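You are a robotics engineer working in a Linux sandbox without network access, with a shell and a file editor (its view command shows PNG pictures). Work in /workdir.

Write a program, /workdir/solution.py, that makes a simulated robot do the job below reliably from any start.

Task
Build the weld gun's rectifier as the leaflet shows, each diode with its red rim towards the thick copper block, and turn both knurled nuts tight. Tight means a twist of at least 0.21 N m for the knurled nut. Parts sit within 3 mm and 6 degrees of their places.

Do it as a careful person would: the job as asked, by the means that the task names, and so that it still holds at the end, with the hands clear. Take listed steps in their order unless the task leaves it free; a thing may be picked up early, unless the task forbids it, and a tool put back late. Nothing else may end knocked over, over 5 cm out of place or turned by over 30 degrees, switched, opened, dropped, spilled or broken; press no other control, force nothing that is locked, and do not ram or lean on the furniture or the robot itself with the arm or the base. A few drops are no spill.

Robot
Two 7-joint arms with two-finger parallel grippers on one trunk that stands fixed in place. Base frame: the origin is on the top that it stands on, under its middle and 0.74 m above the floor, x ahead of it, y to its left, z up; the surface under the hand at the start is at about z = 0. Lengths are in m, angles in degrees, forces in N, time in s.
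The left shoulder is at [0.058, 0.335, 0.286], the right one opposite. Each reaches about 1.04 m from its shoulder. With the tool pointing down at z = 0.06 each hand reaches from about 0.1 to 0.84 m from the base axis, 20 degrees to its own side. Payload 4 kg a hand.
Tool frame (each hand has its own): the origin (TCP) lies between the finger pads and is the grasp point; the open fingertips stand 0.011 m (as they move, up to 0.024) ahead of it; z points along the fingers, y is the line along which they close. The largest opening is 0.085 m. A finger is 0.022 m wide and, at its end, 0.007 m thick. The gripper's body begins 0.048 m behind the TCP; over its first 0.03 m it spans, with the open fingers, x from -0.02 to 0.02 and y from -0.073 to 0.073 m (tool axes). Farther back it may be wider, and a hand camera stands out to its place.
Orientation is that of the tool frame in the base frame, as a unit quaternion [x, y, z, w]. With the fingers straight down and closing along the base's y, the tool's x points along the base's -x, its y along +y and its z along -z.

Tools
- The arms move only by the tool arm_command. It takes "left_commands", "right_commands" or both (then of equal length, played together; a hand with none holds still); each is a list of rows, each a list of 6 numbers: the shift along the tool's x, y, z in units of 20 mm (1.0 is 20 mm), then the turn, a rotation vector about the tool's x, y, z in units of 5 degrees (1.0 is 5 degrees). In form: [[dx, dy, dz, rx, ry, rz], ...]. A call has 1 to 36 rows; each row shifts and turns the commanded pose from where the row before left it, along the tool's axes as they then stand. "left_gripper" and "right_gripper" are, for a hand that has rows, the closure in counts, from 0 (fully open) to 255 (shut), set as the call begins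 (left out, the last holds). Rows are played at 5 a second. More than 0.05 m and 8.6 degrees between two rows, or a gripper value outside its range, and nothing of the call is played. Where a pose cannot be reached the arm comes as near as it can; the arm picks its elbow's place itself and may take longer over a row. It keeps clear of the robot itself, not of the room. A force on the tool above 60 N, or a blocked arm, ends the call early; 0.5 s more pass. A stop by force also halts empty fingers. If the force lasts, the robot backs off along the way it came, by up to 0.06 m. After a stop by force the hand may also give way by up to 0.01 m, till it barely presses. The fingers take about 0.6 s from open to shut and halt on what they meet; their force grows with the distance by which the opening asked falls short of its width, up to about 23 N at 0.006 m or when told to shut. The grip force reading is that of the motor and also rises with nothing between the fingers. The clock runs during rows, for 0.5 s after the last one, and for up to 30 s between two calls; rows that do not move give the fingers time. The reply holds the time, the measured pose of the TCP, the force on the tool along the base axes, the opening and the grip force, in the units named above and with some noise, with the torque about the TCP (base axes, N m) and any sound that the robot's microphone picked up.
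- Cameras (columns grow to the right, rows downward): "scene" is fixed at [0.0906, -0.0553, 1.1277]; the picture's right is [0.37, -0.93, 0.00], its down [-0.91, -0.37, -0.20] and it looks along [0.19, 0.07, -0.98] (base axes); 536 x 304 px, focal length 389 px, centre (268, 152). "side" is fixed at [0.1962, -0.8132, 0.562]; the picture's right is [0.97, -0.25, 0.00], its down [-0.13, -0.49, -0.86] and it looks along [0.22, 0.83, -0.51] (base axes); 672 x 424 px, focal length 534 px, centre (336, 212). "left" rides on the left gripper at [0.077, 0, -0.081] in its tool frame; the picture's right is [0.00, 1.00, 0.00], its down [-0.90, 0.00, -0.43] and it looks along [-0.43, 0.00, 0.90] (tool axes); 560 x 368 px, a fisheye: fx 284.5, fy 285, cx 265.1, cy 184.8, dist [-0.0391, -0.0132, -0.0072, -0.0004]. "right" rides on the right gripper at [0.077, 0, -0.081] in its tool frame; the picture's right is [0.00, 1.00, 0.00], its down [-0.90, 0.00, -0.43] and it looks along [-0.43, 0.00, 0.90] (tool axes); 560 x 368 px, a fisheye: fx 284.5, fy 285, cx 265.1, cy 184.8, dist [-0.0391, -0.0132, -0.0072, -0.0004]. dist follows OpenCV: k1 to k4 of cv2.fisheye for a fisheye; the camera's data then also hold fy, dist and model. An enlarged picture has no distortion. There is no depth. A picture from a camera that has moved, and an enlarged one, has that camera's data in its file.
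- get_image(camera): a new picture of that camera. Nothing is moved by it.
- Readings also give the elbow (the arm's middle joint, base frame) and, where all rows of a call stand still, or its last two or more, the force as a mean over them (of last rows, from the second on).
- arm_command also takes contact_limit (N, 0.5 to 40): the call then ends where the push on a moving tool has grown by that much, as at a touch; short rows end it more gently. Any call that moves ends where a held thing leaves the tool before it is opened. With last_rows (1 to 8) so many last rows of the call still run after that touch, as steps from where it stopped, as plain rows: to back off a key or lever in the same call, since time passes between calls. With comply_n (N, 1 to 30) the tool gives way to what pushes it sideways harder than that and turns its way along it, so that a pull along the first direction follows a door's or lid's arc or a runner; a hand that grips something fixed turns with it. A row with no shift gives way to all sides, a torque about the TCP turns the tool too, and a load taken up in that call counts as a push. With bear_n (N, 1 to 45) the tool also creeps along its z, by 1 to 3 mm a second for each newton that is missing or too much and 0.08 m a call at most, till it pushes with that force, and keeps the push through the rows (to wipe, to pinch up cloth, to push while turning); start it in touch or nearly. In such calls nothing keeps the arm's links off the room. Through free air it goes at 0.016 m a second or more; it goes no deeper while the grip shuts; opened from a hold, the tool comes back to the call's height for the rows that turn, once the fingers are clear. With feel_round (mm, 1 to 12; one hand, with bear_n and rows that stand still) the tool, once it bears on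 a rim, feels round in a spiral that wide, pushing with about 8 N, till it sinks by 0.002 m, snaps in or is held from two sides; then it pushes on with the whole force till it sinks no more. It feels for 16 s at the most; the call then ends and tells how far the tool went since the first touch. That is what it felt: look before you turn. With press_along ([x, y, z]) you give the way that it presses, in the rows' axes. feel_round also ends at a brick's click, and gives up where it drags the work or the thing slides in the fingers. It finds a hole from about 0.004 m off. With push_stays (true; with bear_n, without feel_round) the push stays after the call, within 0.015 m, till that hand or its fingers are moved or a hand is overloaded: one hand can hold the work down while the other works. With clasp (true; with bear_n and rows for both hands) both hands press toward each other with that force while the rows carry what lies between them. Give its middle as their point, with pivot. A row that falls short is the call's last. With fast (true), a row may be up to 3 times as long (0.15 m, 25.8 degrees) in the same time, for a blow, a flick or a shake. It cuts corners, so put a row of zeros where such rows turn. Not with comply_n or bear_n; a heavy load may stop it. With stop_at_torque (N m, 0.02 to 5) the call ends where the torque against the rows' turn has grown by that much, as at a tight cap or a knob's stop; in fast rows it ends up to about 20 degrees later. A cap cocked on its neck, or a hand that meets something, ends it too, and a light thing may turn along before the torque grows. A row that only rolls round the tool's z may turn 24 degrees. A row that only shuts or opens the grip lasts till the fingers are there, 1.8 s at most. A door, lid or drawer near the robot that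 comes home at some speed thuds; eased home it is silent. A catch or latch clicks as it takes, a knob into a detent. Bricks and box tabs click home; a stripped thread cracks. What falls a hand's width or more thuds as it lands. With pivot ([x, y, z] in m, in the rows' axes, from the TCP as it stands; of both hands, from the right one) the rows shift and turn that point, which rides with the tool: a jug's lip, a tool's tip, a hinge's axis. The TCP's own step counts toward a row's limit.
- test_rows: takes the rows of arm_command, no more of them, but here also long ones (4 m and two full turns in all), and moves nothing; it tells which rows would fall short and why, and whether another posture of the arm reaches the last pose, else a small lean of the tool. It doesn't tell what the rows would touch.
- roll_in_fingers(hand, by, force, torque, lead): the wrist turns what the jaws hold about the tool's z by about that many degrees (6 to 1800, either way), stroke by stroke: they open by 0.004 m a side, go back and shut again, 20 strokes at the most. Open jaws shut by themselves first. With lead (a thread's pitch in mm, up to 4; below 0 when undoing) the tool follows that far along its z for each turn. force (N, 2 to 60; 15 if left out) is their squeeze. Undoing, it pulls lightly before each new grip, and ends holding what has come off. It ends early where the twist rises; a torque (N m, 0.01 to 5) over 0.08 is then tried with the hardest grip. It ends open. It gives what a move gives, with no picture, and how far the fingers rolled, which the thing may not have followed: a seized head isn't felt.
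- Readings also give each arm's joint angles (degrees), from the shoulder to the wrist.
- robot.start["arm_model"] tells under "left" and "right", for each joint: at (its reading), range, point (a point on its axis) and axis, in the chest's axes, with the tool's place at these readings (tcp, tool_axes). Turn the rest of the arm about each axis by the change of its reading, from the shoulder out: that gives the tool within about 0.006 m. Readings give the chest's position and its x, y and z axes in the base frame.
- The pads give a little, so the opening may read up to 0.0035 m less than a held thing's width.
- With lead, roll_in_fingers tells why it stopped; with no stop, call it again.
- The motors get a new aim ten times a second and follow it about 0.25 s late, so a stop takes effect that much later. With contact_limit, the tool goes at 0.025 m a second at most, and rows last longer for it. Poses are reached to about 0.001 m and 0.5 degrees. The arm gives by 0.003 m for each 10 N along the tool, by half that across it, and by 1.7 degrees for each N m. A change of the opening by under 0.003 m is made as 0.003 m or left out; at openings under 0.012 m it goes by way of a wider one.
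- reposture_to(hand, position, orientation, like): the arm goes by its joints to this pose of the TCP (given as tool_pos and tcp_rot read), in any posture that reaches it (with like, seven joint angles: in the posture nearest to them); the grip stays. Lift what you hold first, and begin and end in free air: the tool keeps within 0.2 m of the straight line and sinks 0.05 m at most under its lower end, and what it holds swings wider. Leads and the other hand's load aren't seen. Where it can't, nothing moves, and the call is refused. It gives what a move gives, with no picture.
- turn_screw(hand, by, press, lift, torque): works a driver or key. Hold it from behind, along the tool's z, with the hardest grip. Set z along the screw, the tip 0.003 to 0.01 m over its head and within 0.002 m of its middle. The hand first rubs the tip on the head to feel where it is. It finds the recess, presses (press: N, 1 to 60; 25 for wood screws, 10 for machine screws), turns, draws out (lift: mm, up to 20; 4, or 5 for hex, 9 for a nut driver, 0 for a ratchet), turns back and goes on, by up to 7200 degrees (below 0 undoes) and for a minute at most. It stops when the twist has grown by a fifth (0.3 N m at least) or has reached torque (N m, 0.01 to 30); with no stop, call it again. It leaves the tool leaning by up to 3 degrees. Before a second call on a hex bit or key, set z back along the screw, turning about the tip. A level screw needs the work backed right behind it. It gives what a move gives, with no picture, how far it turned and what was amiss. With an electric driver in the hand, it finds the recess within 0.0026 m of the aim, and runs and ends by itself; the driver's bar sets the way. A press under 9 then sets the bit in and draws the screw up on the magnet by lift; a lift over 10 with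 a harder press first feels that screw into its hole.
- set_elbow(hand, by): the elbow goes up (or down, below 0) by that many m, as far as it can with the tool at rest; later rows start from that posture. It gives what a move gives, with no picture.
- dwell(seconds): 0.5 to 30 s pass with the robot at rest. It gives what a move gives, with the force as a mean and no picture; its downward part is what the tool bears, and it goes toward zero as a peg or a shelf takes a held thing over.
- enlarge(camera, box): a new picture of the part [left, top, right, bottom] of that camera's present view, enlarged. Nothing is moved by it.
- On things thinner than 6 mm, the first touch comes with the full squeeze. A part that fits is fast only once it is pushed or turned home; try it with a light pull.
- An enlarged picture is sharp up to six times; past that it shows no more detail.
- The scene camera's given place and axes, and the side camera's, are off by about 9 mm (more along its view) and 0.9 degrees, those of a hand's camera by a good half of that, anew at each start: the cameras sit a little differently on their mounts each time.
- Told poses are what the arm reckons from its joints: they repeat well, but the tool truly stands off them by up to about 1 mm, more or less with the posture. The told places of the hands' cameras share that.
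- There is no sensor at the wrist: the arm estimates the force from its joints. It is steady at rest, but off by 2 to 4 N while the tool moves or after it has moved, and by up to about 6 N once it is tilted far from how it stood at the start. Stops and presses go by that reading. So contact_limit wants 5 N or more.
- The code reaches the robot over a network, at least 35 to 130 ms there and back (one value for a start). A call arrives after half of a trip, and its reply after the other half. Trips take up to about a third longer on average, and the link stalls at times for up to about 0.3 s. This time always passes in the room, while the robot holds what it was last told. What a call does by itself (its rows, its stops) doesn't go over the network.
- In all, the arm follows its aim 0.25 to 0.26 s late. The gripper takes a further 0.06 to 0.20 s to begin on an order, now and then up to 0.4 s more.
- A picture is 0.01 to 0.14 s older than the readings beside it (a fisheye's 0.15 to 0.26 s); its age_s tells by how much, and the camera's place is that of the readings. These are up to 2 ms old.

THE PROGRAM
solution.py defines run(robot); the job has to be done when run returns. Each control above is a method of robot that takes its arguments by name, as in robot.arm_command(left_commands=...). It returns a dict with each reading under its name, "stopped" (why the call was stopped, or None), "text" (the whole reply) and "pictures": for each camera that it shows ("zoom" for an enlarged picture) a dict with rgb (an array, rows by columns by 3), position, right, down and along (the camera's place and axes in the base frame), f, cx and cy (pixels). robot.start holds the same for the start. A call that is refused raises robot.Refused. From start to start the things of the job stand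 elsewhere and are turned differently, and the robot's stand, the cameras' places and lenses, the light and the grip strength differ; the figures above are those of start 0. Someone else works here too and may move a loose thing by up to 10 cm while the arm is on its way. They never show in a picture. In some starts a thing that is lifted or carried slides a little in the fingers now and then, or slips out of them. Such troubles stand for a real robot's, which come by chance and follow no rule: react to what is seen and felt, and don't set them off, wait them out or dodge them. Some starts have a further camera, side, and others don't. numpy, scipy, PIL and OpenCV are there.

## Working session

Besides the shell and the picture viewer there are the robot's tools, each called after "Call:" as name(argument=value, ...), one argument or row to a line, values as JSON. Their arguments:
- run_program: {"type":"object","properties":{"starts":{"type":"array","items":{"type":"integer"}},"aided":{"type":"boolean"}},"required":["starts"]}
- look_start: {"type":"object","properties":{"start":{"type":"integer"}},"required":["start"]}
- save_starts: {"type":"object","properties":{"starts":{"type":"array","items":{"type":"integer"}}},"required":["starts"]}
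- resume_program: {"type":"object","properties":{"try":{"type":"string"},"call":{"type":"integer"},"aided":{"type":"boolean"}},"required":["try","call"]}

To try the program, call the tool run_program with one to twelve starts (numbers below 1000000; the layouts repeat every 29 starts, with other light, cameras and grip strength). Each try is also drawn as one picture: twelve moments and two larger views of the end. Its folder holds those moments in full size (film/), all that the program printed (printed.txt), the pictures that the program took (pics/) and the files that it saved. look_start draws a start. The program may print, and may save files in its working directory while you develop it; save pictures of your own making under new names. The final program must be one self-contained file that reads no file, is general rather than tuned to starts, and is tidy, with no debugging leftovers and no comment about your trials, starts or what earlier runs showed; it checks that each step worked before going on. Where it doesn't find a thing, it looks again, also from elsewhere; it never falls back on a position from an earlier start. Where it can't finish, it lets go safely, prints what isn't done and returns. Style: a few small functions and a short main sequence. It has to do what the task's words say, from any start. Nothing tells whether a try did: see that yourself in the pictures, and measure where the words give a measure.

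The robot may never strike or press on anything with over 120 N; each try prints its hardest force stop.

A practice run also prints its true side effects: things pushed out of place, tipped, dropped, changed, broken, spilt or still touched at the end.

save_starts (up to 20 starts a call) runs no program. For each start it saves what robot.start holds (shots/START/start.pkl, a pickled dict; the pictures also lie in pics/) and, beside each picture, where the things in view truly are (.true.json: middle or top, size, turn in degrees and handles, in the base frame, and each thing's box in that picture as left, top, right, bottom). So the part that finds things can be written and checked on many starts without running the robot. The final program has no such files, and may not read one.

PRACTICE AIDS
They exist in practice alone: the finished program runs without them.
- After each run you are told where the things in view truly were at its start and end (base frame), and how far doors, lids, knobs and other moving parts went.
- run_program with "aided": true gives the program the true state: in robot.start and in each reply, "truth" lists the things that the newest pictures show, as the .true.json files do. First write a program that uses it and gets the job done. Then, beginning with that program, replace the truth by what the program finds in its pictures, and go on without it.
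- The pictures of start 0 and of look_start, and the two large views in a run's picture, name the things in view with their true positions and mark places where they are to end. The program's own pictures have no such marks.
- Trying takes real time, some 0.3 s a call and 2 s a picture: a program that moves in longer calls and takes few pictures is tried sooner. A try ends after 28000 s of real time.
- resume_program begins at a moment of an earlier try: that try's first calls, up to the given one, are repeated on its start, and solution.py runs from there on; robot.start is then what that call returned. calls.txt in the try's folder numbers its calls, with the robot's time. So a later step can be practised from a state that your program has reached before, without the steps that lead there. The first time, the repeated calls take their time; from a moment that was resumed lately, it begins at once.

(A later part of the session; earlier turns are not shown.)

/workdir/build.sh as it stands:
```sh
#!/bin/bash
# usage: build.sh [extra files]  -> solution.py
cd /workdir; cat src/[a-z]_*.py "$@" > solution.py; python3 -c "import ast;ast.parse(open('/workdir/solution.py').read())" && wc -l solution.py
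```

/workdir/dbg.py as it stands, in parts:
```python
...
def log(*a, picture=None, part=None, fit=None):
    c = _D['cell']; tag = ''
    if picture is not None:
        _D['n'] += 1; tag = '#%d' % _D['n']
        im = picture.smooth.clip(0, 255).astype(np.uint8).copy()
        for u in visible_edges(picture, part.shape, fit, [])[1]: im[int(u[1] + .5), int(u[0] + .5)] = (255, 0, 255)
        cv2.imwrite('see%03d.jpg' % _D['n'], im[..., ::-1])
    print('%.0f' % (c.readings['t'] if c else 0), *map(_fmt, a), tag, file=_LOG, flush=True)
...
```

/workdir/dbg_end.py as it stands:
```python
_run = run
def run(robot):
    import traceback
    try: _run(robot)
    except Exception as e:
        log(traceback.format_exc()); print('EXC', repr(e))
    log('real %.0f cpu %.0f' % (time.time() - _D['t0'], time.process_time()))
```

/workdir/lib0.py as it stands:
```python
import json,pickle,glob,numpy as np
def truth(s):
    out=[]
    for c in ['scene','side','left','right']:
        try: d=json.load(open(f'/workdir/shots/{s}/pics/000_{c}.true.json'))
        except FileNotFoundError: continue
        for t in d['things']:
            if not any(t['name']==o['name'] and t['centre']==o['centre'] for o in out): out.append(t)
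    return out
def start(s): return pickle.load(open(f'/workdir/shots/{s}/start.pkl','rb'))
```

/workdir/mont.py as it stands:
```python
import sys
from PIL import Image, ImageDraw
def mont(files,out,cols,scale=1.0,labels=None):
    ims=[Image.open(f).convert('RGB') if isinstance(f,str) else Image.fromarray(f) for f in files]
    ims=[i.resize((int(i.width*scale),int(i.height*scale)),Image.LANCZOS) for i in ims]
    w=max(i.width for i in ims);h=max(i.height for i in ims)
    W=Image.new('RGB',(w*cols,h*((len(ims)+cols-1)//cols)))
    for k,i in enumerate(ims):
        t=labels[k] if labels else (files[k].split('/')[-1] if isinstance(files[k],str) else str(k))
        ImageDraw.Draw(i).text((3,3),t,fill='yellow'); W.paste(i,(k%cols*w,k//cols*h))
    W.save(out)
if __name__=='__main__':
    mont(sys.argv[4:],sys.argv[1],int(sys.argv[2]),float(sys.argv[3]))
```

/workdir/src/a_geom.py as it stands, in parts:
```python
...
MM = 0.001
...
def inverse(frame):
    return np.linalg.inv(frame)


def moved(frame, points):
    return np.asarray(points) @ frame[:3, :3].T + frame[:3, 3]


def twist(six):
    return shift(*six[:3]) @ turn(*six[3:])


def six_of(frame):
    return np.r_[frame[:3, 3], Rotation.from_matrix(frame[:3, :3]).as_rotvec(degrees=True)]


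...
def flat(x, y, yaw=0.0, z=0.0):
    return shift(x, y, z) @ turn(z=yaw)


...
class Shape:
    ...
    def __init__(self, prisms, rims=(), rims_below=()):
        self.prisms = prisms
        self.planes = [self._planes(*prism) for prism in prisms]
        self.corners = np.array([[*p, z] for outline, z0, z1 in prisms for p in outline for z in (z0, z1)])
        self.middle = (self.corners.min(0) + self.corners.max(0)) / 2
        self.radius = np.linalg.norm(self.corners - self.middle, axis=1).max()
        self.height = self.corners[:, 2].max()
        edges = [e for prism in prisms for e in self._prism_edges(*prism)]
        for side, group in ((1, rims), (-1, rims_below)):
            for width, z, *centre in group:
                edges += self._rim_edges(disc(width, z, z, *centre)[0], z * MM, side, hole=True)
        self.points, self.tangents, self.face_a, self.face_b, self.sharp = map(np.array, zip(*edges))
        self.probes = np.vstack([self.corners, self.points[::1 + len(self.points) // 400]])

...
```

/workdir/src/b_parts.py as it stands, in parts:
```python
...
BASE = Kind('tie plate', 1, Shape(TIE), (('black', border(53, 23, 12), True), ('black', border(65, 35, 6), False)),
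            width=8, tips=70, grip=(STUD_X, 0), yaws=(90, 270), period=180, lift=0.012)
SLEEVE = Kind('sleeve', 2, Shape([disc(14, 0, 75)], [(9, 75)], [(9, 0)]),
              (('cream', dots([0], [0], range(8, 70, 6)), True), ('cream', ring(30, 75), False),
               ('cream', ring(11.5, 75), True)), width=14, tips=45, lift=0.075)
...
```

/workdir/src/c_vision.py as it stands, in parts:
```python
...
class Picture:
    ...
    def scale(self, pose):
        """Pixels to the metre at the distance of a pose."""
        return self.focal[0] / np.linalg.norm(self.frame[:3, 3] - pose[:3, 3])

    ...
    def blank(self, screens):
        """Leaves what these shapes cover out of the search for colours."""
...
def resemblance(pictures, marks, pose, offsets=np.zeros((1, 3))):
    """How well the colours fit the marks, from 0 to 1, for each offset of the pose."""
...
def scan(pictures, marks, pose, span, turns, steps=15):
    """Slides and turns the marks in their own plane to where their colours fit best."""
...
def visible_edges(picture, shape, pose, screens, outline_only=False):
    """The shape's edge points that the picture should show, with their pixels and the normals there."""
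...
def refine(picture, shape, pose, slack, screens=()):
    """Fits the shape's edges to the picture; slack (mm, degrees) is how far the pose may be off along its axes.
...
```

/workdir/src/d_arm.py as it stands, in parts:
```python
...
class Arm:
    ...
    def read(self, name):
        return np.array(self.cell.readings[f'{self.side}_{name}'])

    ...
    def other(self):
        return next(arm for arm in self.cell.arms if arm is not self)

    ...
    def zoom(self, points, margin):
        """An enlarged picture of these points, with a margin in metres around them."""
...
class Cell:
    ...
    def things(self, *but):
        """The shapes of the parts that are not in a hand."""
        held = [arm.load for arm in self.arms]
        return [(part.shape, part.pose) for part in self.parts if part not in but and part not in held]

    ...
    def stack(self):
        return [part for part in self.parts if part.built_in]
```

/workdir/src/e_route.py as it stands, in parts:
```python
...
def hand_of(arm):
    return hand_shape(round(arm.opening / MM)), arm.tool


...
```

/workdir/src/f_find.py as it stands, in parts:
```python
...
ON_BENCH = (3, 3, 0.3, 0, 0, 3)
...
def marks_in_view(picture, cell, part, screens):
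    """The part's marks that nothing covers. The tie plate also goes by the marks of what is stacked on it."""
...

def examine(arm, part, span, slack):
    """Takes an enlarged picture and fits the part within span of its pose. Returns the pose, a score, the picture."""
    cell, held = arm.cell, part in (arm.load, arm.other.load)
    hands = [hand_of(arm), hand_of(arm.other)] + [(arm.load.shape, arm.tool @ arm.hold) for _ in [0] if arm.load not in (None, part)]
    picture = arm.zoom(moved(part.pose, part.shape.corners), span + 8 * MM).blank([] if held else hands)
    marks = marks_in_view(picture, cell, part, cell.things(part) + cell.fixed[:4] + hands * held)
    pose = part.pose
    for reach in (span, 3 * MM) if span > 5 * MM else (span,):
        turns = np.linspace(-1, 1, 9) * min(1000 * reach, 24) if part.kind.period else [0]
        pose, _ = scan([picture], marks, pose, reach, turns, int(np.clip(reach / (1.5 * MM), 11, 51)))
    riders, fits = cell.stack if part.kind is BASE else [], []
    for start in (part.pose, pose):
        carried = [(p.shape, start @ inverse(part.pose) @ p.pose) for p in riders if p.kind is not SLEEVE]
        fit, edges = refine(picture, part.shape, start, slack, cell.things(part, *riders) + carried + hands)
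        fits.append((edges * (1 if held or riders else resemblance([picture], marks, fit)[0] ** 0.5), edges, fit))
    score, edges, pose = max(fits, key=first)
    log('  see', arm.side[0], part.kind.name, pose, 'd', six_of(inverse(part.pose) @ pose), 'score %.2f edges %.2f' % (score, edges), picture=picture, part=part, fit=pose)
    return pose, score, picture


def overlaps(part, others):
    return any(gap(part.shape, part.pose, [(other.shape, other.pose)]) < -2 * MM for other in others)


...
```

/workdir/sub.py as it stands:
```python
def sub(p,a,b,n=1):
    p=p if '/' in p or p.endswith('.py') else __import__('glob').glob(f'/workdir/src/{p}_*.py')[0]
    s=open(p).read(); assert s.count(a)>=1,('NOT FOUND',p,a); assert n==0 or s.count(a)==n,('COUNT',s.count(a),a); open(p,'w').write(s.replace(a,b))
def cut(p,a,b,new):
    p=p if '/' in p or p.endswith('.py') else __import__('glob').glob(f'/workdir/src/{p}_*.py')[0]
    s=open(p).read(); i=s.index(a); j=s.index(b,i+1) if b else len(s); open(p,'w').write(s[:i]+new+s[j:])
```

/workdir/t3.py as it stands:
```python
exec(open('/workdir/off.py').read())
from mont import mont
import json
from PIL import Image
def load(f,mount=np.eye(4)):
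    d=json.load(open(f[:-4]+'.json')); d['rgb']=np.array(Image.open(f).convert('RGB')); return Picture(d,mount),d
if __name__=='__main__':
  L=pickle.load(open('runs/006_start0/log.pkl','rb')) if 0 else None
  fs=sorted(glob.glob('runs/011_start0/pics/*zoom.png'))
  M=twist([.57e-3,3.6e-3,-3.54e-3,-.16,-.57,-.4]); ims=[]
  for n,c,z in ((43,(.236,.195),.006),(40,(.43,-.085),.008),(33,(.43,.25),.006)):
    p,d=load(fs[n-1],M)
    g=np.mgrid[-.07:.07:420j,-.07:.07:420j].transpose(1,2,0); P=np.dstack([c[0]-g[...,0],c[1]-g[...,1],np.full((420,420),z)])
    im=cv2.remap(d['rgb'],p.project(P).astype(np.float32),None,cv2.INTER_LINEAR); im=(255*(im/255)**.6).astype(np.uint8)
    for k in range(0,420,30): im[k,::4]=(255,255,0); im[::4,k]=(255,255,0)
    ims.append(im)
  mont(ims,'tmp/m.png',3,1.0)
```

```bash
cd /workdir; sed -n 1,95p runs/013_start18/log.txt | grep -v " go " | cut -c1-160; python3 -c "
from lib0 import *
for t in truth(18): print(t['name'],t['centre'],t['yaw'])"
```

```text
30 leaflet (521.5 70.3 0.0 y4.0 t0.0) 0.167 
34   see r tie plate (358.6 122.7 -0.8 y105.5 t0.6) d [6.1 0.2 -0.8 | 0.4 0.4 -2.5] score 0.47 edges 0.47 #1
34   see r thick copper block (199.4 -316.1 11.5 y-118.9 t0.8) d [-4.3 2.5 11.5 | -0.2 -0.8 -1.9] score 0.74 edges 0.77 #2
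34   see r thin copper plate (207.8 478.8 -1.4 y-68.2 t0.9) d [2.9 1.3 -1.4 | -0.5 0.7 3.8] score 0.41 edges 0.45 #3
34   see r thin copper plate (123.3 -113.3 -0.8 y172.3 t0.1) d [10.3 6.5 -0.8 | -0.0 0.1 -7.7] score 0.02 edges 0.07 #4
34   see r insulating board (434.0 256.0 18.5 y89.2 t1.3) d [-3.6 0.4 4.5 | 0.4 1.2 -0.8] score 0.78 edges 0.78 #5
34   see r diode (149.6 265.0 -1.0 y0.0 t1.2) d [-2.3 4.0 -1.0 | -1.1 -0.4 0.0] score 0.41 edges 0.41 #6
34   see r yoke (159.0 -127.6 3.6 y31.7 t0.3) d [0.5 -4.3 3.6 | -0.2 -0.2 -4.3] score 0.89 edges 0.89 #7
34   see r thrust puck (268.4 109.8 1.0 y-0.2 t0.6) d [-1.7 1.9 1.0 | 0.4 -0.4 -0.2] score 0.59 edges 0.61 #8
34   see r disc spring (429.7 -83.6 23.0 y0.3 t0.3) d [-0.1 -2.6 9.0 | 0.3 0.1 0.3] score 0.89 edges 0.92 #9
40   see r thick copper block (206.5 -318.1 4.7 y-116.9 t0.6) d [-1.7 7.2 4.7 | 0.4 0.4 2.0] score 0.28 edges 0.33 #10
44   see r yoke (166.0 -132.9 -3.4 y32.1 t1.3) d [3.2 -8.3 -3.4 | -1.1 -0.7 0.4] score 0.71 edges 0.71 #11
44   mount [ 0.    0.58 -3.72 -0.07 -0.15 -0.07] 0.099 
51   see r yoke (162.9 -132.4 -9.8 y31.8 t1.6) d [-2.3 0.9 -9.8 | 1.5 -0.4 -0.2] score 0.60 edges 0.66 #12
51   mount [-1.44  4.82 -7.68  0.26 -0.07  0.02] 0.439 
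53   see r yoke (161.2 -130.3 -4.2 y31.7 t0.4) d [-1.2 3.6 -4.2 | 0.3 -0.3 -0.1] score 0.41 edges 0.48 #13
60   see r disc spring (433.7 -82.6 24.7 y0.1 t0.3) d [4.0 1.0 10.7 | -0.2 0.2 -0.2] score 0.95 edges 0.95 #14
60   mount [-0.01 -1.28  8.31  0.13 -0.01 -0.  ] 0.102 
65   see r disc spring (428.7 -86.1 17.3 y0.1 t0.4) d [-3.2 -2.2 3.3 | 0.1 0.4 -0.2] score 0.95 edges 0.95 #15
65   mount [-0.72 -0.68 10.37  0.04 -0.09 -0.04] 0.062 
67   see r disc spring (430.5 -85.8 16.6 y10.0 t0.4) d [0.3 -2.2 2.6 | 0.4 0.1 0.2] score 0.85 edges 0.85 #16
67   mount [ 0.57  2.42 11.94  0.61 -0.29 -0.13] 0.072 
73   see r disc spring (430.6 -83.7 15.8 y71.4 t0.1) d [0.2 -0.7 1.8 | 0.0 -0.1 -0.2] score 0.86 edges 0.86 #17
73   mount [ 0.01  2.4  12.5   0.64 -0.2  -0.09] 0.107 
80   see r disc spring (429.2 -83.7 15.5 y-21.4 t0.1) d [-0.7 -0.2 1.5 | -0.1 -0.1 0.2] score 0.80 edges 0.80 #18
80   mount [ 0.18  2.56 12.92  0.68 -0.22 -0.1 ] 0.116 
82   see r disc spring (429.6 -83.9 14.2 y21.9 t0.3) d [-0.3 0.0 0.2 | 0.2 0.3 0.1] score 0.96 edges 0.96 #19
82   mount [ 0.07  2.49 12.93  0.66 -0.19 -0.09] 0.121 
87   see r disc spring (431.0 -82.8 15.0 y-21.5 t0.0) d [0.7 1.4 1.0 | 0.0 -0.0 0.0] score 0.82 edges 0.83 #20
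87   mount [-0.63  2.66 14.22  0.73  0.07 -0.67] 0.237 
90   see r disc spring (430.3 -83.5 14.4 y26.7 t0.1) d [0.5 0.1 0.4 | -0.0 -0.1 0.2] score 0.76 edges 0.76 #21
90   mount [-0.5   2.71 14.46  0.74  0.02 -0.56] 0.231 
100   see l insulating board (430.7 246.8 18.5 y89.8 t0.2) d [-9.3 3.2 4.5 | 0.2 0.1 0.6] score 0.78 edges 0.78 #22
100   mount [-0.   -0.67  4.38  0.07 -0.02 -0.01] 0.022 
107   see l insulating board (426.8 250.7 19.0 y90.1 t1.4) d [3.7 3.0 5.0 | 1.3 -0.6 0.3] score 0.95 edges 0.95 #23
107   mount [-1.03 -0.84  7.03  0.07 -0.3  -0.11] 0.269 
109   see l insulating board (429.8 251.0 17.3 y90.0 t0.6) d [1.0 0.2 3.3 | 0.6 0.0 0.1] score 0.96 edges 0.96 #24
109   mount [-2.79 -4.78  8.33 -0.53 -0.04  0.07] 0.310 
114   see l insulating board (430.5 251.0 15.5 y89.7 t0.6) d [0.9 -0.5 1.5 | -0.6 0.0 -0.1] score 0.99 edges 0.99 #25
114   mount [-1.49 -4.94  8.74 -0.56 -0.26  0.07] 0.334 
121   see l insulating board (429.3 250.9 15.0 y89.7 t0.3) d [0.6 0.6 1.0 | 0.1 0.3 -0.1] score 0.95 edges 0.95 #26
121   mount [-1.19 -4.66  9.09 -0.51 -0.3   0.08] 0.329 
123   see l insulating board (429.4 250.4 14.0 y89.6 t0.5) d [0.0 0.3 0.0 | 0.2 0.5 -0.1] score 0.96 edges 0.96 #27
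123   mount [-1.28 -4.71  9.14 -0.52 -0.29  0.15] 0.308 
128   see l insulating board (429.6 251.2 12.5 y89.0 t2.0) d [0.7 0.2 -1.5 | -1.3 -1.6 -0.6] score 0.90 edges 0.90 #28
128   mount [-1.34 -4.72  9.41 -0.51 -0.25  0.09] 0.324 
130   see l insulating board (429.6 250.8 13.7 y89.8 t0.7) d [0.3 0.2 -0.3 | -0.6 0.3 0.1] score 0.97 edges 0.97 #29
130   mount [-1.46 -4.73  9.19 -0.52 -0.21  0.03] 0.312 
134   see l tie plate (357.9 112.6 -0.1 y106.9 t0.0) d [0.5 -1.4 -0.1 | 0.0 -0.0 -1.1] score 0.66 edges 0.68 #30
134   see l thick copper block (96.1 133.3 0.0 y-177.1 t0.0) d [0.7 -11.3 0.0 | 0.0 -0.0 2.9] score 0.06 edges 0.09 #31
134   see l thick copper block (199.1 457.1 -0.0 y-80.0 t0.0) d [-0.9 -8.3 -0.0 | -0.0 -0.0 -8.0] score 0.06 edges 0.12 #32
134   see l thick copper block (201.4 -315.0 -0.1 y-118.6 t0.0) d [-0.1 0.6 -0.1 | 0.0 0.0 -1.6] score 0.19 edges 0.54 #33
134   see l thin copper plate (95.4 119.4 -0.1 y-180.0 t0.0) d [0.6 1.0 -0.1 | -0.0 0.0 0.0] score 0.72 edges 0.76 #34
134   see l thin copper plate (207.3 457.5 -0.0 y-67.0 t0.0) d [-1.0 0.5 -0.0 | -0.0 0.0 -4.0] score 0.68 edges 0.72 #35
134   see l insulating board (429.5 251.9 13.9 y89.8 t0.0) d [-0.5 0.1 -0.1 | 0.0 0.0 -0.2] score 0.95 edges 0.95 #36
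134   see l diode (153.4 249.8 -0.0 y-0.1 t0.0) d [0.4 -1.4 -0.0 | 0.0 0.0 -0.1] score 0.84 edges 0.84 #37
134   see l diode (176.7 5.2 -0.0 y0.2 t0.0) d [0.7 0.6 -0.0 | -0.0 0.0 0.2] score 0.75 edges 0.75 #38
134   see l yoke (654.4 -213.4 0.0 y140.0 t0.0) d [-8.1 -2.7 0.0 | 0.0 -0.0 -4.0] score 0.11 edges 0.15 #39
134   see l yoke (242.6 -647.5 -0.0 y5.0 t0.0) d [-1.3 -3.1 -0.0 | -0.0 -0.0 5.0] score 0.03 edges 0.04 #40
134   see l yoke (839.8 682.7 0.0 y72.3 t0.0) d [0.5 0.3 0.0 | 0.0 0.0 0.3] score 0.01 edges 0.02 #41
134   see l yoke (55.5 758.6 -0.0 y126.0 t0.0) d [-0.0 0.1 -0.0 | -0.0 -0.0 -0.0] score 0.03 edges 0.05 #42
134   see l thrust puck (269.4 102.8 -0.0 y0.1 t0.0) d [-1.2 -0.6 -0.0 | -0.0 -0.0 0.1] score 0.50 edges 0.50 #43
134   see l disc spring (428.4 -83.3 14.0 y-0.3 t0.0) d [-0.6 -0.3 0.0 | 0.0 -0.0 -0.3] score 0.71 edges 0.71 #44
134   see l knurled nut (433.9 8.9 0.0 y-0.0 t0.0) d [-0.4 -2.4 0.0 | 0.0 0.0 -0.0] score 0.60 edges 0.60 #45
134   see l sleeve (236.5 173.7 6.0 y-0.1 t0.0) d [-3.5 -1.2 0.0 | 0.0 0.0 -0.1] score 0.63 edges 0.68 #46
134   see l sleeve (236.8 221.3 6.0 y-0.1 t0.0) d [-3.8 -0.1 -0.0 | 0.0 -0.0 -0.1] score 0.61 edges 0.65 #47
tie plate [0.359, 0.111, 0.056] -73.0
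insulating sleeve [0.235, 0.219, 0.043] -90.0
insulating sleeve [0.235, 0.171, 0.043] -90.0
insulating board [0.43, 0.25, 0.016] -90.0
thin copper plate [0.097, 0.104, 0.006] -180.0
welding diode [0.154, 0.247, 0.007] -38.0
thick copper block [0.215, -0.324, 0.008] 62.0
welding diode [0.178, 0.003, 0.007] 60.0
thin copper plate [0.219, 0.459, 0.006] -68.0
thrust puck [0.27, 0.1, 0.007] 106.0
disc spring [0.43, -0.085, 0.017] -90.0
steel yoke [0.166, -0.132, 0.006] -147.0
knurled nut [0.064, -0.153, 0.009] 42.0
knurled nut [0.435, 0.008, 0.009] 136.0
leaflet [0.615, 0.073, 0.133] -86.0
```

```bash
cd /workdir; cat > t6.py <<'E'
exec(open('t3.py').read().split("if __name__")[0])
import sys
fs=sorted(glob.glob('runs/013_start18/pics/*zoom.png'))
M=twist([-.5e-3,2.71e-3,14.46e-3,.74,.02,-.56]); ims=[]
for n in (62,66,67):
    p,d=load(fs[n-1],M)
    pose=flat(.235,.219 if n==62 else .171,0,.006)
    im=d['rgb'].copy()
    for u in visible_edges(p,SLEEVE.shape,pose,[])[1]: cv2.circle(im,(int(u[0]+.5),int(u[1]+.5)),1,(255,0,255),-1)
    ims.append(im)
    print(p.scale(pose), refine(p,SLEEVE.shape,pose,ON_BENCH)[0][:3,3], refine(p,SLEEVE.shape,pose,ON_BENCH)[1])
    f,e=refine(p,SLEEVE.shape,pose,(3,3,6,0,0,0)); print(f[:3,3],e)
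mont(ims,'tmp/m.png',3,0.8)
E
python3 t6.py
```

```text
5263.901449616348 [0.234 0.22  0.006] 1.0
[0.234 0.22  0.006] 1.0
5261.628943449906 [0.235 0.172 0.006] 1.0
[0.235 0.172 0.006] 1.0
6209.632694069961 [0.235 0.172 0.006] 0.9824561403508771
[0.235 0.172 0.006] 1.0
```

View /workdir/tmp/m.png

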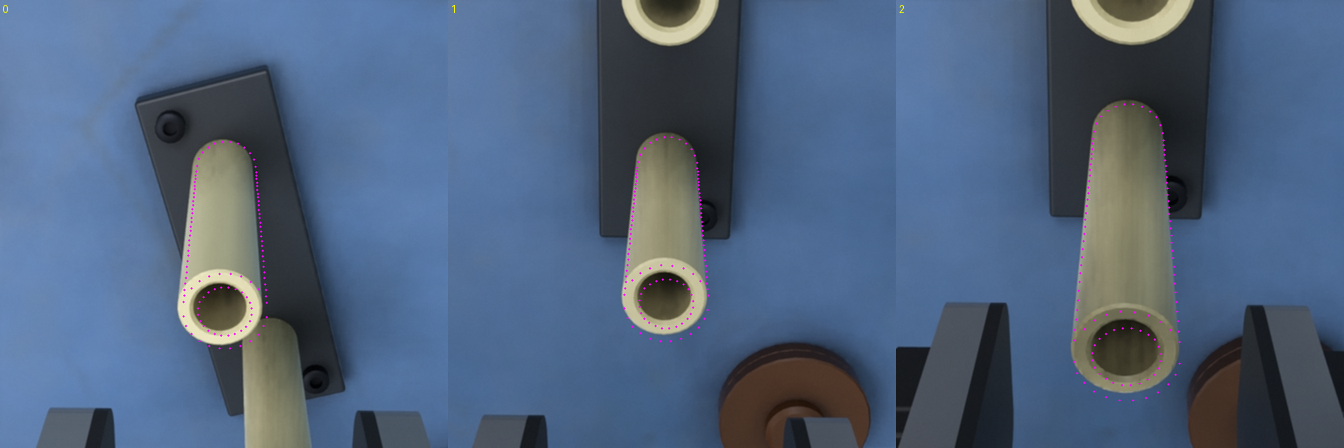

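```bash
cd /workdir; python3 - <<'E'
from sub import *
sub('a',"""        self.probes = np.vstack([self.corners, self.points[::1 + len(self.points) // 400]])""",
"""        cores = [[*outline.mean(0), (z0 + z1) / 2] for outline, z0, z1 in prisms]
        self.probes = np.vstack([self.corners, cores, self.points[::1 + len(self.points) // 400]])""")
sub('d',"return [part for part in self.parts if part.built_in]","return sorted((part for part in self.parts if part.built_in), key=lambda part: part.pose[2, 3])")
cut('f','def examine(','def overlaps(','''def nudged(pose, slack):
    """Poses around this one, along the axes in which it is unsure."""
    steps = np.diag([2.5 * MM] * 3 + [4.0] * 3)[np.array(slack) >= 2]
    return [pose @ twist(sign * step) for step in steps for sign in (1, -1)]


def examine(arm, part, span, slack):
    """Takes an enlarged picture and fits the part within span of its pose. Returns the pose, a score, the picture."""
    cell, held = arm.cell, part in (arm.load, arm.other.load)
    hands = [hand_of(arm), hand_of(arm.other)]
    if arm.load not in (None, part):
        hands.append((arm.load.shape, arm.tool @ arm.hold))
    picture = arm.zoom(moved(part.pose, part.shape.corners), span + 8 * MM).blank([] if held else hands)
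    marks = marks_in_view(picture, cell, part, cell.things(part) + cell.fixed[:4] + hands * held)
    riders = cell.stack if part.kind is BASE else []

    def fit_from(start):
        carried = [(p.shape, start @ inverse(part.pose) @ p.pose) for p in riders if p.kind is not SLEEVE]
        fit, edges = refine(picture, part.shape, start, slack, cell.things(part, *riders) + carried + hands)
        return edges * (1 if held or riders else resemblance([picture], marks, fit)[0] ** 0.5), fit

    pose = part.pose
    for reach in (span, 3 * MM) if span > 5 * MM else (span,):
        turns = np.linspace(-1, 1, 9) * min(1000 * reach, 24) if part.kind.period else [0]
        pose, _ = scan([picture], marks, pose, reach, turns, int(np.clip(reach / (1.5 * MM), 11, 51)))
    before, (score, pose) = 0.0, max(fit_from(part.pose), fit_from(pose), key=first)
    while before + 0.04 < score < 0.85:
        before, (score, pose) = score, max([(score, pose), *map(fit_from, nudged(pose, slack))], key=first)
    log('  see', arm.side[0], part.kind.name, pose, 'd', six_of(inverse(part.pose) @ pose), 'score %.2f' % score, picture=picture, part=part, fit=pose)
    return pose, score, picture


''')
E
./build.sh dbg.py dbg_end.py; grep -n "second\|TROUBLE\|seat\|low " runs/013_start7/log.txt | head; grep -n "TROUBLE" -B8 runs/013_start7/log.txt | head -24 | cut -c1-170; grep -n -i "left the\|slip\|sound" runs/013_start7/calls.txt runs/013_start7/printed.txt | head
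```

```text
1405 solution.py
111:178  low r (558.2 -162.3 14.1 y12.5 t0.2) [-1.   1.1  2.4] 
112:178  seat sleeve False 2.080 (558.2 -162.3 14.1 y12.5 t0.2) [-1.   1.1  2.4] 
127:215  low r (583.1 -82.4 75.4 y27.5 t0.1) [-0.1  0.3  2. ] 
128:215  seat sleeve False 63.415 (583.1 -82.4 75.4 y27.5 t0.1) [-0.1  0.3  2. ] 
129:217 TROUBLE the sleeve is not in the fingers 
150:270 TROUBLE the sleeve was not found 
170:322 TROUBLE the sleeve was not found 
191:376 TROUBLE the sleeve was not found 
212:429 TROUBLE the sleeve was not found 
234:483 TROUBLE the sleeve was not found 
121-204   see r tie plate (570.2 -122.2 0.1 y72.2 t0.0) d [0.2 0.1 0.1 | 0.0 0.0 0.0] score 0.75 edges 0.75 #64
122-204   see r sleeve (504.3 -157.3 192.1 y27.1 t0.8) d [-0.5 -0.2 0.1 | -0.0 0.0 0.0] score 0.90 edges 0.90 #65
123-206  go r (583.6 -81.8 192.6 y27.7 t0.7) elbow 0.01 [24 41 -3 67  2 71  1] 
124-206   see r sleeve (583.4 -82.5 125.2 y27.0 t0.2) d [0.2 0.1 0.2 | 0.0 0.1 0.0] score 0.89 edges 0.89 #66
125-208   see r sleeve (583.4 -82.1 116.2 y27.5 t0.2) d [0.1 0.1 0.1 | -0.0 0.0 -0.0] score 0.89 edges 0.89 #67
126-208   see r tie plate (570.0 -122.2 1.3 y72.2 t0.0) d [-0.0 0.1 1.3 | -0.0 0.0 -0.1] score 0.77 edges 0.77 #68
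127-215  low r (583.1 -82.4 75.4 y27.5 t0.1) [-0.1  0.3  2. ] 
128-215  seat sleeve False 63.415 (583.1 -82.4 75.4 y27.5 t0.1) [-0.1  0.3  2. ] 
129:217 TROUBLE the sleeve is not in the fingers 
--
142-245  go l (400.0 300.0 420.0 y50.0 t15.0) elbow 0.01 [ 24  -2   7  90  14  87 -68] 
143-249  go l (660.0 0.0 400.0 y-20.0 t35.0) elbow 0.02 [ 29  28  -6  63  13  55 -17] 
144-253  go l (658.4 330.0 724.1 y0.0 t62.0) elbow 0.01 [-1  9  0 49 -1 61  1] 
145-257  go r (420.0 -360.0 420.0 y40.0 t5.0) elbow 0.00 [ 0  4  9 82 -4 90 48] 
146-261  go r (300.0 -20.0 420.0 y70.0 t15.0) elbow 0.01 [ 29   1 -18  87  -6  78  23] 
147-261   see r sleeve (226.0 -157.1 6.0 y0.0 t0.0) d [-1.6 0.1 0.0 | -0.0 -0.0 0.0] score 0.15 edges 0.25 #75
148-266  go r (400.0 -300.0 420.0 y-50.0 t15.0) elbow 0.01 [ 13  -1  -4  89  14  86 -67] 
149-270  go r (660.0 0.0 400.0 y20.0 t35.0) elbow 0.04 [ 23  29 -16  62  19  57 -21] 
150:270 TROUBLE the sleeve was not found 
--
162-301   see l sleeve (537.4 -249.5 6.0 y-0.0 t0.0) d [3.2 8.0 -0.0 | -0.0 -0.0 -0.0] score 0.06 edges 0.11 #79
163-305  go l (658.4 330.0 724.1 y0.0 t62.0) elbow 0.02 [-14   9 -18  49   6  60  -2] 
164-309  go r (420.0 -360.0 420.0 y40.0 t5.0) elbow 0.01 [-11   4  -3  82  -4  91  48] 
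165-309   see r sleeve (554.4 -170.0 6.0 y-0.0 t0.0) d [7.8 11.1 0.0 | -0.0 -0.0 -0.0] score 0.30 edges 0.35 #80
```

Call:
run_program(
  starts=[0,5,18],
)

```text
start 0: the program ran to its end; ended at 659 s after 418 calls; force stops 0; side effects: none; picture: runs/014_start0/film.png
truly, at the start (base frame, m): tie plate middle [0.232, 0.073, 0.056], turned 62.0 degrees; insulating sleeve middle [0.235, 0.219, 0.043], turned -90.0 degrees; insulating sleeve middle [0.235, 0.171, 0.043], turned -90.0 degrees; insulating board middle [0.43, 0.25, 0.016], turned -90.0 degrees; thin copper plate middle [0.352, 0.054, 0.006], turned 99.0 degrees; welding diode middle [0.182, 0.232, 0.007], turned 1.0 degrees; thick copper block middle [0.299, -0.142, 0.008], turned 103.0 degrees; welding diode middle [0.197, -0.096, 0.007], turned 123.0 degrees; thin copper plate middle [0.31, 0.467, 0.006], turned 20.0 degrees; thrust puck middle [0.446, -0.021, 0.007], turned 75.0 degrees; disc spring middle [0.43, -0.085, 0.017], turned -90.0 degrees; steel yoke middle [0.484, -0.306, 0.006], turned -108.0 degrees; knurled nut middle [0.414, -0.233, 0.009], turned -71.0 degrees; knurled nut middle [0.214, -0.302, 0.009], turned -146.0 degrees; leaflet middle [0.63, 0.074, 0.133], turned -79.0 degrees
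truly, at the end (base frame, m): tie plate middle [0.233, 0.073, 0.056], turned 62.0 degrees; insulating sleeve middle [0.213, 0.036, 0.05], turned -107.0 degrees; insulating sleeve middle [0.252, 0.109, 0.05], turned -96.0 degrees; insulating board middle [0.233, 0.073, 0.015], turned -118.0 degrees; thin copper plate middle [0.223, 0.078, 0.023], turned 62.0 degrees; welding diode middle [0.233, 0.072, 0.058], turned -179.0 degrees; thick copper block middle [0.243, 0.067, 0.047], turned 62.0 degrees; welding diode middle [0.233, 0.073, 0.032], turned 139.0 degrees; thin copper plate middle [0.222, 0.079, 0.071], turned 62.0 degrees; thrust puck middle [0.446, -0.021, 0.007], turned 75.0 degrees; disc spring middle [0.43, -0.085, 0.017], turned -90.0 degrees; steel yoke middle [0.484, -0.306, 0.006], turned -108.0 degrees; knurled nut middle [0.414, -0.233, 0.009], turned -71.0 degrees; knurled nut middle [0.214, -0.302, 0.009], turned -146.0 degrees; leaflet middle [0.63, 0.074, 0.133], turned -79.0 degrees
EXC Trouble('gave up')

start 5: the program ran to its end; ended at 950 s after 483 calls; force stops 0; side effects: none; picture: runs/014_start5/film.png
truly, at the start (base frame, m): tie plate middle [0.344, 0.048, 0.056], turned -179.0 degrees; insulating sleeve middle [0.235, 0.219, 0.043], turned -90.0 degrees; insulating sleeve middle [0.235, 0.171, 0.043], turned -90.0 degrees; insulating board middle [0.43, 0.25, 0.016], turned -90.0 degrees; thin copper plate middle [0.217, 0.344, 0.006], turned 29.0 degrees; welding diode middle [0.456, 0.143, 0.007], turned -7.0 degrees; thick copper block middle [0.346, -0.159, 0.008], turned -86.0 degrees; welding diode middle [0.194, 0.109, 0.007], turned 68.0 degrees; thin copper plate middle [0.284,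 0.508, 0.006], turned -173.0 degrees; thrust puck middle [0.252, -0.198, 0.007], turned 180.0 degrees; disc spring middle [0.43, -0.085, 0.017], turned -90.0 degrees; steel yoke middle [0.446, -0.262, 0.006], turned 125.0 degrees; knurled nut middle [0.258, -0.267, 0.009], turned -42.0 degrees; knurled nut middle [0.214, -0.354, 0.009], turned 45.0 degrees; leaflet middle [0.635, 0.1, 0.133], turned -79.0 degrees
truly, at the end (base frame, m): tie plate middle [0.345, 0.049, 0.056], turned -179.0 degrees; insulating sleeve middle [0.304, 0.048, 0.05], turned -99.0 degrees; insulating sleeve middle [0.387, 0.05, 0.05], turned -112.0 degrees; insulating board middle [0.346, 0.05, 0.015], turned -179.0 degrees; thin copper plate middle [0.345, 0.061, 0.023], turned 1.0 degrees; welding diode middle [0.345, 0.049, 0.032], turned -21.0 degrees; thick copper block middle [0.346, 0.037, 0.047], turned 1.0 degrees; welding diode middle [0.345, 0.049, 0.058], turned -96.0 degrees; thin copper plate middle [0.346, 0.061, 0.071], turned 1.0 degrees; thrust puck middle [0.346, 0.049, 0.08], turned -154.0 degrees; disc spring middle [0.346, 0.049, 0.085], turned -86.0 degrees; steel yoke middle [0.345, 0.049, 0.094], turned -179.0 degrees; knurled nut middle [0.303, 0.048, 0.108], turned -4.0 degrees; knurled nut middle [0.528, 0.054, 0.014], turned 121.0 degrees

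start 18: the program ran to its end; ended at 707 s after 453 calls; force stops 0; side effects: none; picture: runs/014_start18/film.png
truly, at the start (base frame, m): tie plate middle [0.359, 0.111, 0.056], turned -73.0 degrees; insulating sleeve middle [0.235, 0.219, 0.043], turned -90.0 degrees; insulating sleeve middle [0.235, 0.171, 0.043], turned -90.0 degrees; insulating board middle [0.43, 0.25, 0.016], turned -90.0 degrees; thin copper plate middle [0.097, 0.104, 0.006], turned -180.0 degrees; welding diode middle [0.154, 0.247, 0.007], turned -38.0 degrees; thick copper block middle [0.215, -0.324, 0.008], turned 62.0 degrees; welding diode middle [0.178, 0.003, 0.007], turned 60.0 degrees; thin copper plate middle [0.219, 0.459, 0.006], turned -68.0 degrees; thrust puck middle [0.27, 0.1, 0.007], turned 106.0 degrees; disc spring middle [0.43, -0.085, 0.017], turned -90.0 degrees; steel yoke middle [0.166, -0.132, 0.006], turned -147.0 degrees; knurled nut middle [0.064, -0.153, 0.009], turned 42.0 degrees; knurled nut middle [0.435, 0.008, 0.009], turned 136.0 degrees; leaflet middle [0.615, 0.073, 0.133], turned -86.0 degrees
truly, at the end (base frame, m): tie plate middle [0.359, 0.111, 0.056], turned -73.0 degrees; insulating sleeve middle [0.372, 0.071, 0.05], turned -116.0 degrees; insulating sleeve middle [0.363, 0.146, 0.019], turned -26.0 degrees; insulating board middle [0.43, 0.25, 0.016], turned -90.0 degrees; thin copper plate middle [0.097, 0.104, 0.006], turned -180.0 degrees; welding diode middle [0.154, 0.247, 0.007], turned -38.0 degrees; thick copper block middle [0.215, -0.324, 0.008], turned 62.0 degrees; welding diode middle [0.178, 0.003, 0.007], turned 60.0 degrees; thin copper plate middle [0.219, 0.459, 0.006], turned -68.0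 degrees; thrust puck middle [0.27, 0.1, 0.007], turned 106.0 degrees; disc spring middle [0.43, -0.085, 0.017], turned -90.0 degrees; steel yoke middle [0.166, -0.132, 0.006], turned -147.0 degrees; knurled nut middle [0.064, -0.153, 0.009], turned 42.0 degrees; knurled nut middle [0.435, 0.008, 0.009], turned 136.0 degrees; leaflet middle [0.615, 0.073, 0.133], turned -86.0 degrees
EXC Trouble('gave up')
```

```bash
cd /workdir; f=runs/014_start5/log.txt; grep -n "PICK diode\|PICK turned" $f; awk '/PICK turned/{p=1} p' $f | grep -v " go " | cut -c1-135 | sed 's/ d \[[^]]*\]//' | grep -v "see . tie" | head -120
```

```text
150:308 PICK diode right (454.8 142.9 22.9 y45.2 t0.0) 0.012 
182:399 PICK turned diode right (192.6 109.4 22.9 y75.0 t0.0) 0.010 
399 PICK turned diode right (192.6 109.4 22.9 y75.0 t0.0) 0.010 
405   see r diode (195.2 108.0 -0.0 y74.9 t0.0) score 0.89 #98
407   see r diode (195.1 107.7 -0.0 y74.7 t0.0) score 0.92 #99
415  grip r diode 47.100 [-1.1  1.6  1.8] 
417   see r diode (196.2 107.4 29.9 y74.6 t0.3) score 0.76 #100
426   see r diode (402.0 24.3 459.9 y-69.9 t89.8) score 0.78 #101
432   see l turned diode (401.5 11.2 458.8 y-2.3 t89.8) score 0.86 #102
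434   see l turned diode (402.0 11.5 459.0 y0.1 t89.9) score 0.78 #103
441  grip l turned diode 44.300 [ 0.7 -0.1  1.5] 
445   see l turned diode (402.2 9.4 457.7 y2.3 t89.7) score 0.88 #104
455   see l thick copper block (346.2 48.9 37.9 y-178.7 t0.0) score 0.72 #106
455   see l turned diode (275.6 64.0 230.9 y-13.5 t2.1) score 0.85 #107
458   see l turned diode (345.9 48.8 124.7 y-13.6 t0.2) score 0.87 #108
463   see l turned diode (346.3 48.8 59.3 y-13.6 t0.3) score 0.84 #109
469  low l (346.1 48.7 50.4 y-13.6 t0.2) [1.3 0.5 2.9] 
469  seat turned diode False 0.404 (346.1 48.7 50.4 y-13.6 t0.2) [1.3 0.5 2.9] 
473   see l turned diode (346.0 49.0 50.8 y-9.8 t0.0) score 0.75 #111
473 PICK thin copper plate left (282.7 509.5 17.6 y7.3 t0.0) 0.011 
480   see l thin copper plate (283.8 518.4 -0.1 y-172.6 t0.0) score 0.65 #112
482   see l thin copper plate (283.8 518.3 -0.1 y-172.5 t0.0) score 0.56 #113
488  grip l thin copper plate 71.900 [ 1.5  1.4 -0.2] 
490   see l thin copper plate (282.7 517.7 29.1 y-172.4 t1.1) score 0.81 #114
499   see l thin copper plate (420.6 37.2 241.8 y0.9 t0.9) score 0.88 #116
502   see l thin copper plate (345.6 48.4 124.8 y1.5 t0.2) score 0.89 #117
505   see l thin copper plate (346.2 48.3 91.7 y1.0 t0.2) score 0.88 #118
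516  low l (345.6 48.7 64.8 y0.8 t0.1) [0.5 0.7 0.2] 
516  seat thin copper plate False 0.821 (345.6 48.7 64.8 y0.8 t0.1) [0.5 0.7 0.2] 
520   see l thin copper plate (346.0 48.8 64.6 y0.8 t0.0) score 0.80 #120
520 PICK thrust puck left (250.5 -195.7 24.0 y-64.1 t0.0) 0.012 
528   see l thrust puck (253.1 -199.7 -0.0 y-63.4 t0.0) score 0.70 #121
530   see l thrust puck (253.0 -200.1 -0.1 y-71.3 t0.0) score 0.72 #122
537  grip l thrust puck 39.700 [0.2 1.7 3. ] 
539   see l thrust puck (253.0 -199.5 29.4 y-71.3 t3.6) score 0.58 #123
543   see l thin copper plate (346.6 48.2 64.1 y1.0 t0.0) score 0.84 #125
543   see l thrust puck (292.2 99.9 235.2 y-43.8 t3.6) score 0.63 #126
546   see l thrust puck (346.7 48.4 123.9 y-44.3 t4.2) score 0.63 #127
553   see l thrust puck (346.6 47.6 81.6 y-43.8 t0.3) score 0.54 #128
562  low l (346.9 47.9 71.3 y-43.6 t0.1) [0.7 1.4 2.9] 
562  seat thrust puck False -0.698 (346.9 47.9 71.3 y-43.6 t0.1) [0.7 1.4 2.9] 
567   see l thrust puck (346.6 48.5 71.8 y-43.9 t0.0) score 0.62 #130
567 PICK disc spring left (428.5 -83.8 33.5 y-45.4 t0.0) 0.012 
571   see l disc spring (430.9 -85.2 14.1 y-45.6 t0.0) score 0.77 #131
573   see l disc spring (431.0 -85.8 14.3 y-49.6 t0.0) score 0.88 #132
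580  grip l disc spring 43.100 [0.6 0.6 1.5] 
582   see l disc spring (430.9 -86.5 44.3 y-49.6 t0.4) score 0.89 #133
587   see l thrust puck (347.0 48.3 71.9 y-39.5 t0.0) score 0.65 #135
587   see l disc spring (293.7 99.7 240.1 y-43.8 t0.3) score 0.90 #136
590   see l disc spring (346.8 48.6 124.5 y-43.5 t0.1) score 0.87 #137
593   see l disc spring (346.7 48.0 91.7 y-43.5 t0.1) score 0.88 #138
600  low l (347.3 47.8 81.5 y-43.4 t0.3) [0.3 1.4 2.3] 
600  seat disc spring False -0.492 (347.3 47.8 81.5 y-43.4 t0.3) [0.3 1.4 2.3] 
604   see l disc spring (347.4 48.1 82.7 y-43.7 t0.0) score 0.88 #140
604 PICK yoke left (444.1 -260.3 25.6 y-55.2 t0.0) 0.012 
611   see l yoke (446.8 -263.1 -0.0 y-55.4 t0.0) score 0.98 #141
613   see l yoke (447.2 -262.8 -0.3 y-55.4 t0.0) score 0.84 #142
620  grip l yoke 27.900 [0.5 0.6 3.4] 
622   see l yoke (447.1 -263.0 29.9 y-55.6 t0.6) score 0.96 #143
627   see l yoke (272.1 45.1 233.7 y1.0 t0.5) score 0.93 #145
629   see l yoke (347.5 48.6 125.1 y1.8 t0.4) score 0.87 #146
632   see l yoke (346.9 47.8 116.2 y1.3 t0.4) score 0.85 #147
645  low l (346.8 48.2 87.6 y1.1 t0.2) [ 1.7  0.9 -0.9] 
645  seat yoke False -0.400 (346.8 48.2 87.6 y1.1 t0.2) [ 1.7  0.9 -0.9] 
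649   see l yoke (346.6 48.4 87.5 y0.9 t0.0) score 0.62 #148
649 PICK knurled nut left (256.5 -265.8 27.6 y-74.9 t0.0) 0.012 
657   see l knurled nut (258.7 -267.5 -0.0 y-75.0 t0.0) score 0.94 #149
659   see l knurled nut (258.6 -267.5 -0.1 y-75.1 t0.0) score 0.97 #150
668  grip l knurled nut 27.900 [0.7 0.7 0.9] 
670   see l knurled nut (257.3 -267.4 28.6 y-75.1 t0.2) score 0.97 #151
675   see l knurled nut (292.3 98.6 231.1 y-43.7 t0.6) score 0.98 #153
677   see l knurled nut (303.4 48.0 125.1 y-44.1 t0.2) score 1.00 #154
682   see l knurled nut (303.8 47.6 116.2 y-44.1 t0.2) score 1.00 #155
691  low l (303.9 47.3 106.3 y-43.8 t0.0) [ 0.3 -0.3  1.4] 
691  seat knurled nut False 6.323 (303.9 47.3 106.3 y-43.8 t0.0) [ 0.3 -0.3  1.4] 
760 ROLL None t: 759.6
left_tool_pos: [0.3036, 0.0486, 0.133]
left_tcp_rot: [0.733, 0.681, 0.001, 0.002]
left_wrist_force: [-0.8, 0.9, 1.5]
left_mean force: [-0.85, 0.93, 1.48]
left_ft_torque: [-0.14, -0.25, 0.37]
left_gripper_width: 0.0418
left_gripper_force: 0.1
left_joint angles: [2.7, 46.7, -75.2, 114.0, 52.3, 63.3, 172.6]
left_elbow: [0.3618, 0.3261, 0.5792]
right_tool_pos: [0.6599, -0.3291, 0.7231]
right_tcp_rot: [0.858, 0.0, 0.514, -0.001]
right_wrist_force: [-0.1, -0.4, -1.4]
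right_mean force: [-0.11, -0.56, -1.41]
right_ft_torque: [-0.06, 0.17, -0.23]
right_gripper_width: 0.0853
right_gripper_force (303.6 48.6 133.0 y85.8 t0.3) 
821 ROLL None t: 821.2
left_tool_pos: [0.3035, 0.048, 0.1303]
left_tcp_rot: [0.731, 0.682, -0.005, 0.004]
left_wrist_force: [1.0, 1.0, 2.1]
left_mean force: [0.92, 1.08, 2.04]
left_ft_torque: [-0.06, -0.06, 0.08]
left_gripper_width: 0.0415
left_gripper_force: 0.1
left_joint angles: [2.1, 47.5, -75.7, 114.2, 52.8, 63.0, 172.3]
left_elbow: [0.3662, 0.329, 0.575]
right_tool_pos: [0.6599, -0.3291, 0.7231]
right_tcp_rot: [0.858, 0.0, 0.514, -0.001]
right_wrist_force: [-0.1, -0.5, -1.3]
right_mean force: [-0.06, -0.5, -1.42]
right_ft_torque: [-0.05, 0.17, -0.24]
right_gripper_width: 0.0853
right_gripper_force: 0. (303.5 48.0 130.3 y86.0 t0.7) 
877 ROLL the twist at the wrist rose to the torque asked for t: 877.1
left_tool_pos: [0.3033, 0.0486, 0.129]
left_tcp_rot: [-0.104, 0.995, -0.008, 0.0]
left_wrist_force: [0.9, 0.5, 0.5]
left_mean force: [0.93, 0.5, 0.54]
left_ft_torque: [0.11, 0.17, -0.05]
left_gripper_width: 0.0415
left_gripper_force: 0.0
left_joint angles: [13.2, 31.8, -49.7, 115.0, 32.7, 47.1, 86.6]
left_elbow: [0.274, 0.288, 0.6461]
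right_tool_pos: [0.6599, -0.3291, 0.7231]
right_tcp_rot: [0.858, 0.0, 0.514, -0.001]
right_wrist_force: [0.0, -0.4, -1.5]
```

```bash
cd /workdir; grep "ROLL" -A3 runs/014_start5/log.txt | cut -c1-700 | head -30; for s in 0 18; do echo == $s; grep -n "TROUBLE" -B7 runs/014_start$s/log.txt | head -20 | cut -c1-170; done
```

```text
760 ROLL None t: 759.6
left_tool_pos: [0.3036, 0.0486, 0.133]
left_tcp_rot: [0.733, 0.681, 0.001, 0.002]
left_wrist_force: [-0.8, 0.9, 1.5]
--
821 ROLL None t: 821.2
left_tool_pos: [0.3035, 0.048, 0.1303]
left_tcp_rot: [0.731, 0.682, -0.005, 0.004]
left_wrist_force: [1.0, 1.0, 2.1]
--
877 ROLL the twist at the wrist rose to the torque asked for t: 877.1
left_tool_pos: [0.3033, 0.0486, 0.129]
left_tcp_rot: [-0.104, 0.995, -0.008, 0.0]
left_wrist_force: [0.9, 0.5, 0.5]
--
940 ROLL the grip shut on nothing t: 940.2
left_tool_pos: [0.3978, 0.0513, 0.1384]
left_tcp_rot: [0.797, -0.604, 0.001, -0.004]
left_wrist_force: [3.6, 1.1, 2.0]
== 0
222-498   see l thin copper plate (233.3 74.1 125.4 y61.6 t0.2) d [-0.0 -0.4 0.1 | 0.0 0.0 0.0] score 0.90 #120
223-501   see l thin copper plate (233.8 74.7 91.0 y61.6 t0.2) d [-0.0 -0.0 -0.2 | -0.0 0.1 0.0] score 0.91 #121
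224-501   see l tie plate (233.7 74.6 0.1 y61.7 t0.0) d [-0.0 -0.3 0.1 | -0.0 -0.0 0.1] score 0.45 #122
225-506  low l (233.4 73.7 73.6 y61.6 t0.1) [-1.2 -0.2 -0.2] 
226-506  seat thin copper plate False 9.576 (233.4 73.7 73.6 y61.6 t0.1) [-1.2 -0.2 -0.2] 
227-508   see l thin copper plate (233.4 73.2 91.0 y61.7 t15.3) d [-1.5 -0.2 0.1 | 0.3 15.4 0.0] score 0.86 #123
228-508   see l tie plate (233.7 74.7 0.1 y61.6 t0.0) d [0.1 0.1 0.1 | -0.0 0.0 -0.1] score 0.56 #124
229:508 TROUBLE arm_command was refused: row 1 steps farther than a row can; nothing moved 
--
237-528  low l (232.6 72.9 64.5 y61.9 t0.5) [-2.3 -0.3 -3.7] 
238-528  seat thin copper plate False 0.446 (232.6 72.9 64.5 y61.9 t0.5) [-2.3 -0.3 -3.7] 
239-532   see l thin copper plate (232.6 73.1 64.1 y62.0 t0.0) d [-0.0 0.3 0.1 | 0.0 0.0 0.1] score 0.84 #130
240-532 PICK thrust puck left (443.7 -19.6 24.0 y-75.1 t0.0) 0.011 
241-541  go l (443.7 -19.6 104.0 y-75.1 t0.0) elbow 0.06 [ 32  42 -18  87  15  53  21] 
242-541   see l thrust puck (446.4 -22.5 -0.1 y-74.7 t0.0) d [3.5 1.9 -0.1 | -0.0 -0.0 0.4] score 0.44 #131
243-543   see l thrust puck (446.4 -22.0 -0.2 y-78.5 t0.0) d [-0.4 0.1 -0.2 | 0.0 -0.0 -3.8] score 0.18 #132
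244:543 TROUBLE the thrust puck is not where it was 
245-550  go l (360.0 200.0 460.0 y0.0 t20.0) elbow 0.01 [ 23 -10  -8  91   9  82 -30] 
246-550   see l thrust puck (443.9 -19.5 -0.0 y-4.3 t0.0) d [-0.1 -1.5 -0.0 | -0.0 -0.0 -4.3] score 0.72 #133
247-550 PICK thrust puck left (443.9 -19.5 24.0 y-79.3 t0.0) 0.011 
== 18
131-227   see r sleeve (234.6 171.5 6.0 y75.0 t0.0) d [0.2 0.1 0.0 | 0.0 -0.0 -0.4] score 0.88 #66
132-229   see r sleeve (234.0 171.2 6.2 y70.4 t0.0) d [-0.4 0.4 0.2 | 0.0 -0.0 -4.6] score 0.92 #67
133-237  grip r sleeve 13.200 [0.3 0.1 1.3] 
134-241   see r sleeve (234.2 170.9 81.8 y70.4 t0.3) d [0.5 -0.1 0.4 | -0.2 -0.1 -0.0] score 0.94 #68
135-244  go r (324.4 47.9 260.0 y61.8 t0.0) elbow 0.01 [52 23 -4 86  2 71  6] 
136-244   see r tie plate (359.2 112.7 0.0 y107.1 t0.0) d [0.4 -0.5 0.0 | -0.0 0.0 0.2] score 0.55 #69
137-244   see r sleeve (323.4 47.8 192.0 y62.2 t0.6) d [-0.4 0.1 0.3 | -0.1 0.0 0.0] score 0.95 #70
138:246 TROUBLE the right hand did not get there: stopped in row 5 (right hand): the held thing left the tool; the commanded pose is now the measured one 
--
156-282  go l (660.0 0.0 400.0 y-20.0 t35.0) elbow 0.02 [ 29  28  -5  63  12  55 -16] 
157-287  go l (658.4 330.0 724.1 y0.0 t62.0) elbow 0.01 [ 0  8  1 51  0 60  0] 
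158-290  go r (420.0 -360.0 420.0 y40.0 t5.0) elbow 0.00 [12  4 22 83 -5 91 50] 
159-294  go r (300.0 -20.0 420.0 y70.0 t15.0) elbow 0.01 [41  1 -7 87 -6 79 23] 
160-299  go r (400.0 -300.0 420.0 y-50.0 t15.0) elbow 0.01 [ 23  -2   6  90  14  86 -68] 
161-299   see r sleeve (274.2 -309.7 6.0 y-0.0 t0.0) d [-0.5 -0.1 0.0 | 0.0 -0.0 -0.0] score 0.03 #80
162-304  go r (660.0 0.0 400.0 y20.0 t35.0) elbow 0.01 [ 31  28  -1  64   9  55 -15] 
163:304 TROUBLE the sleeve was not found 
--
180-338  go l (660.0 0.0 400.0 y-20.0 t35.0) elbow 0.05 [ 20  30 -22  63  24  57 -24] 
181-342  go l (658.4 330.0 724.1 y0.0 t62.0) elbow 0.02 [-13   9 -18  49   6  60  -3] 
```

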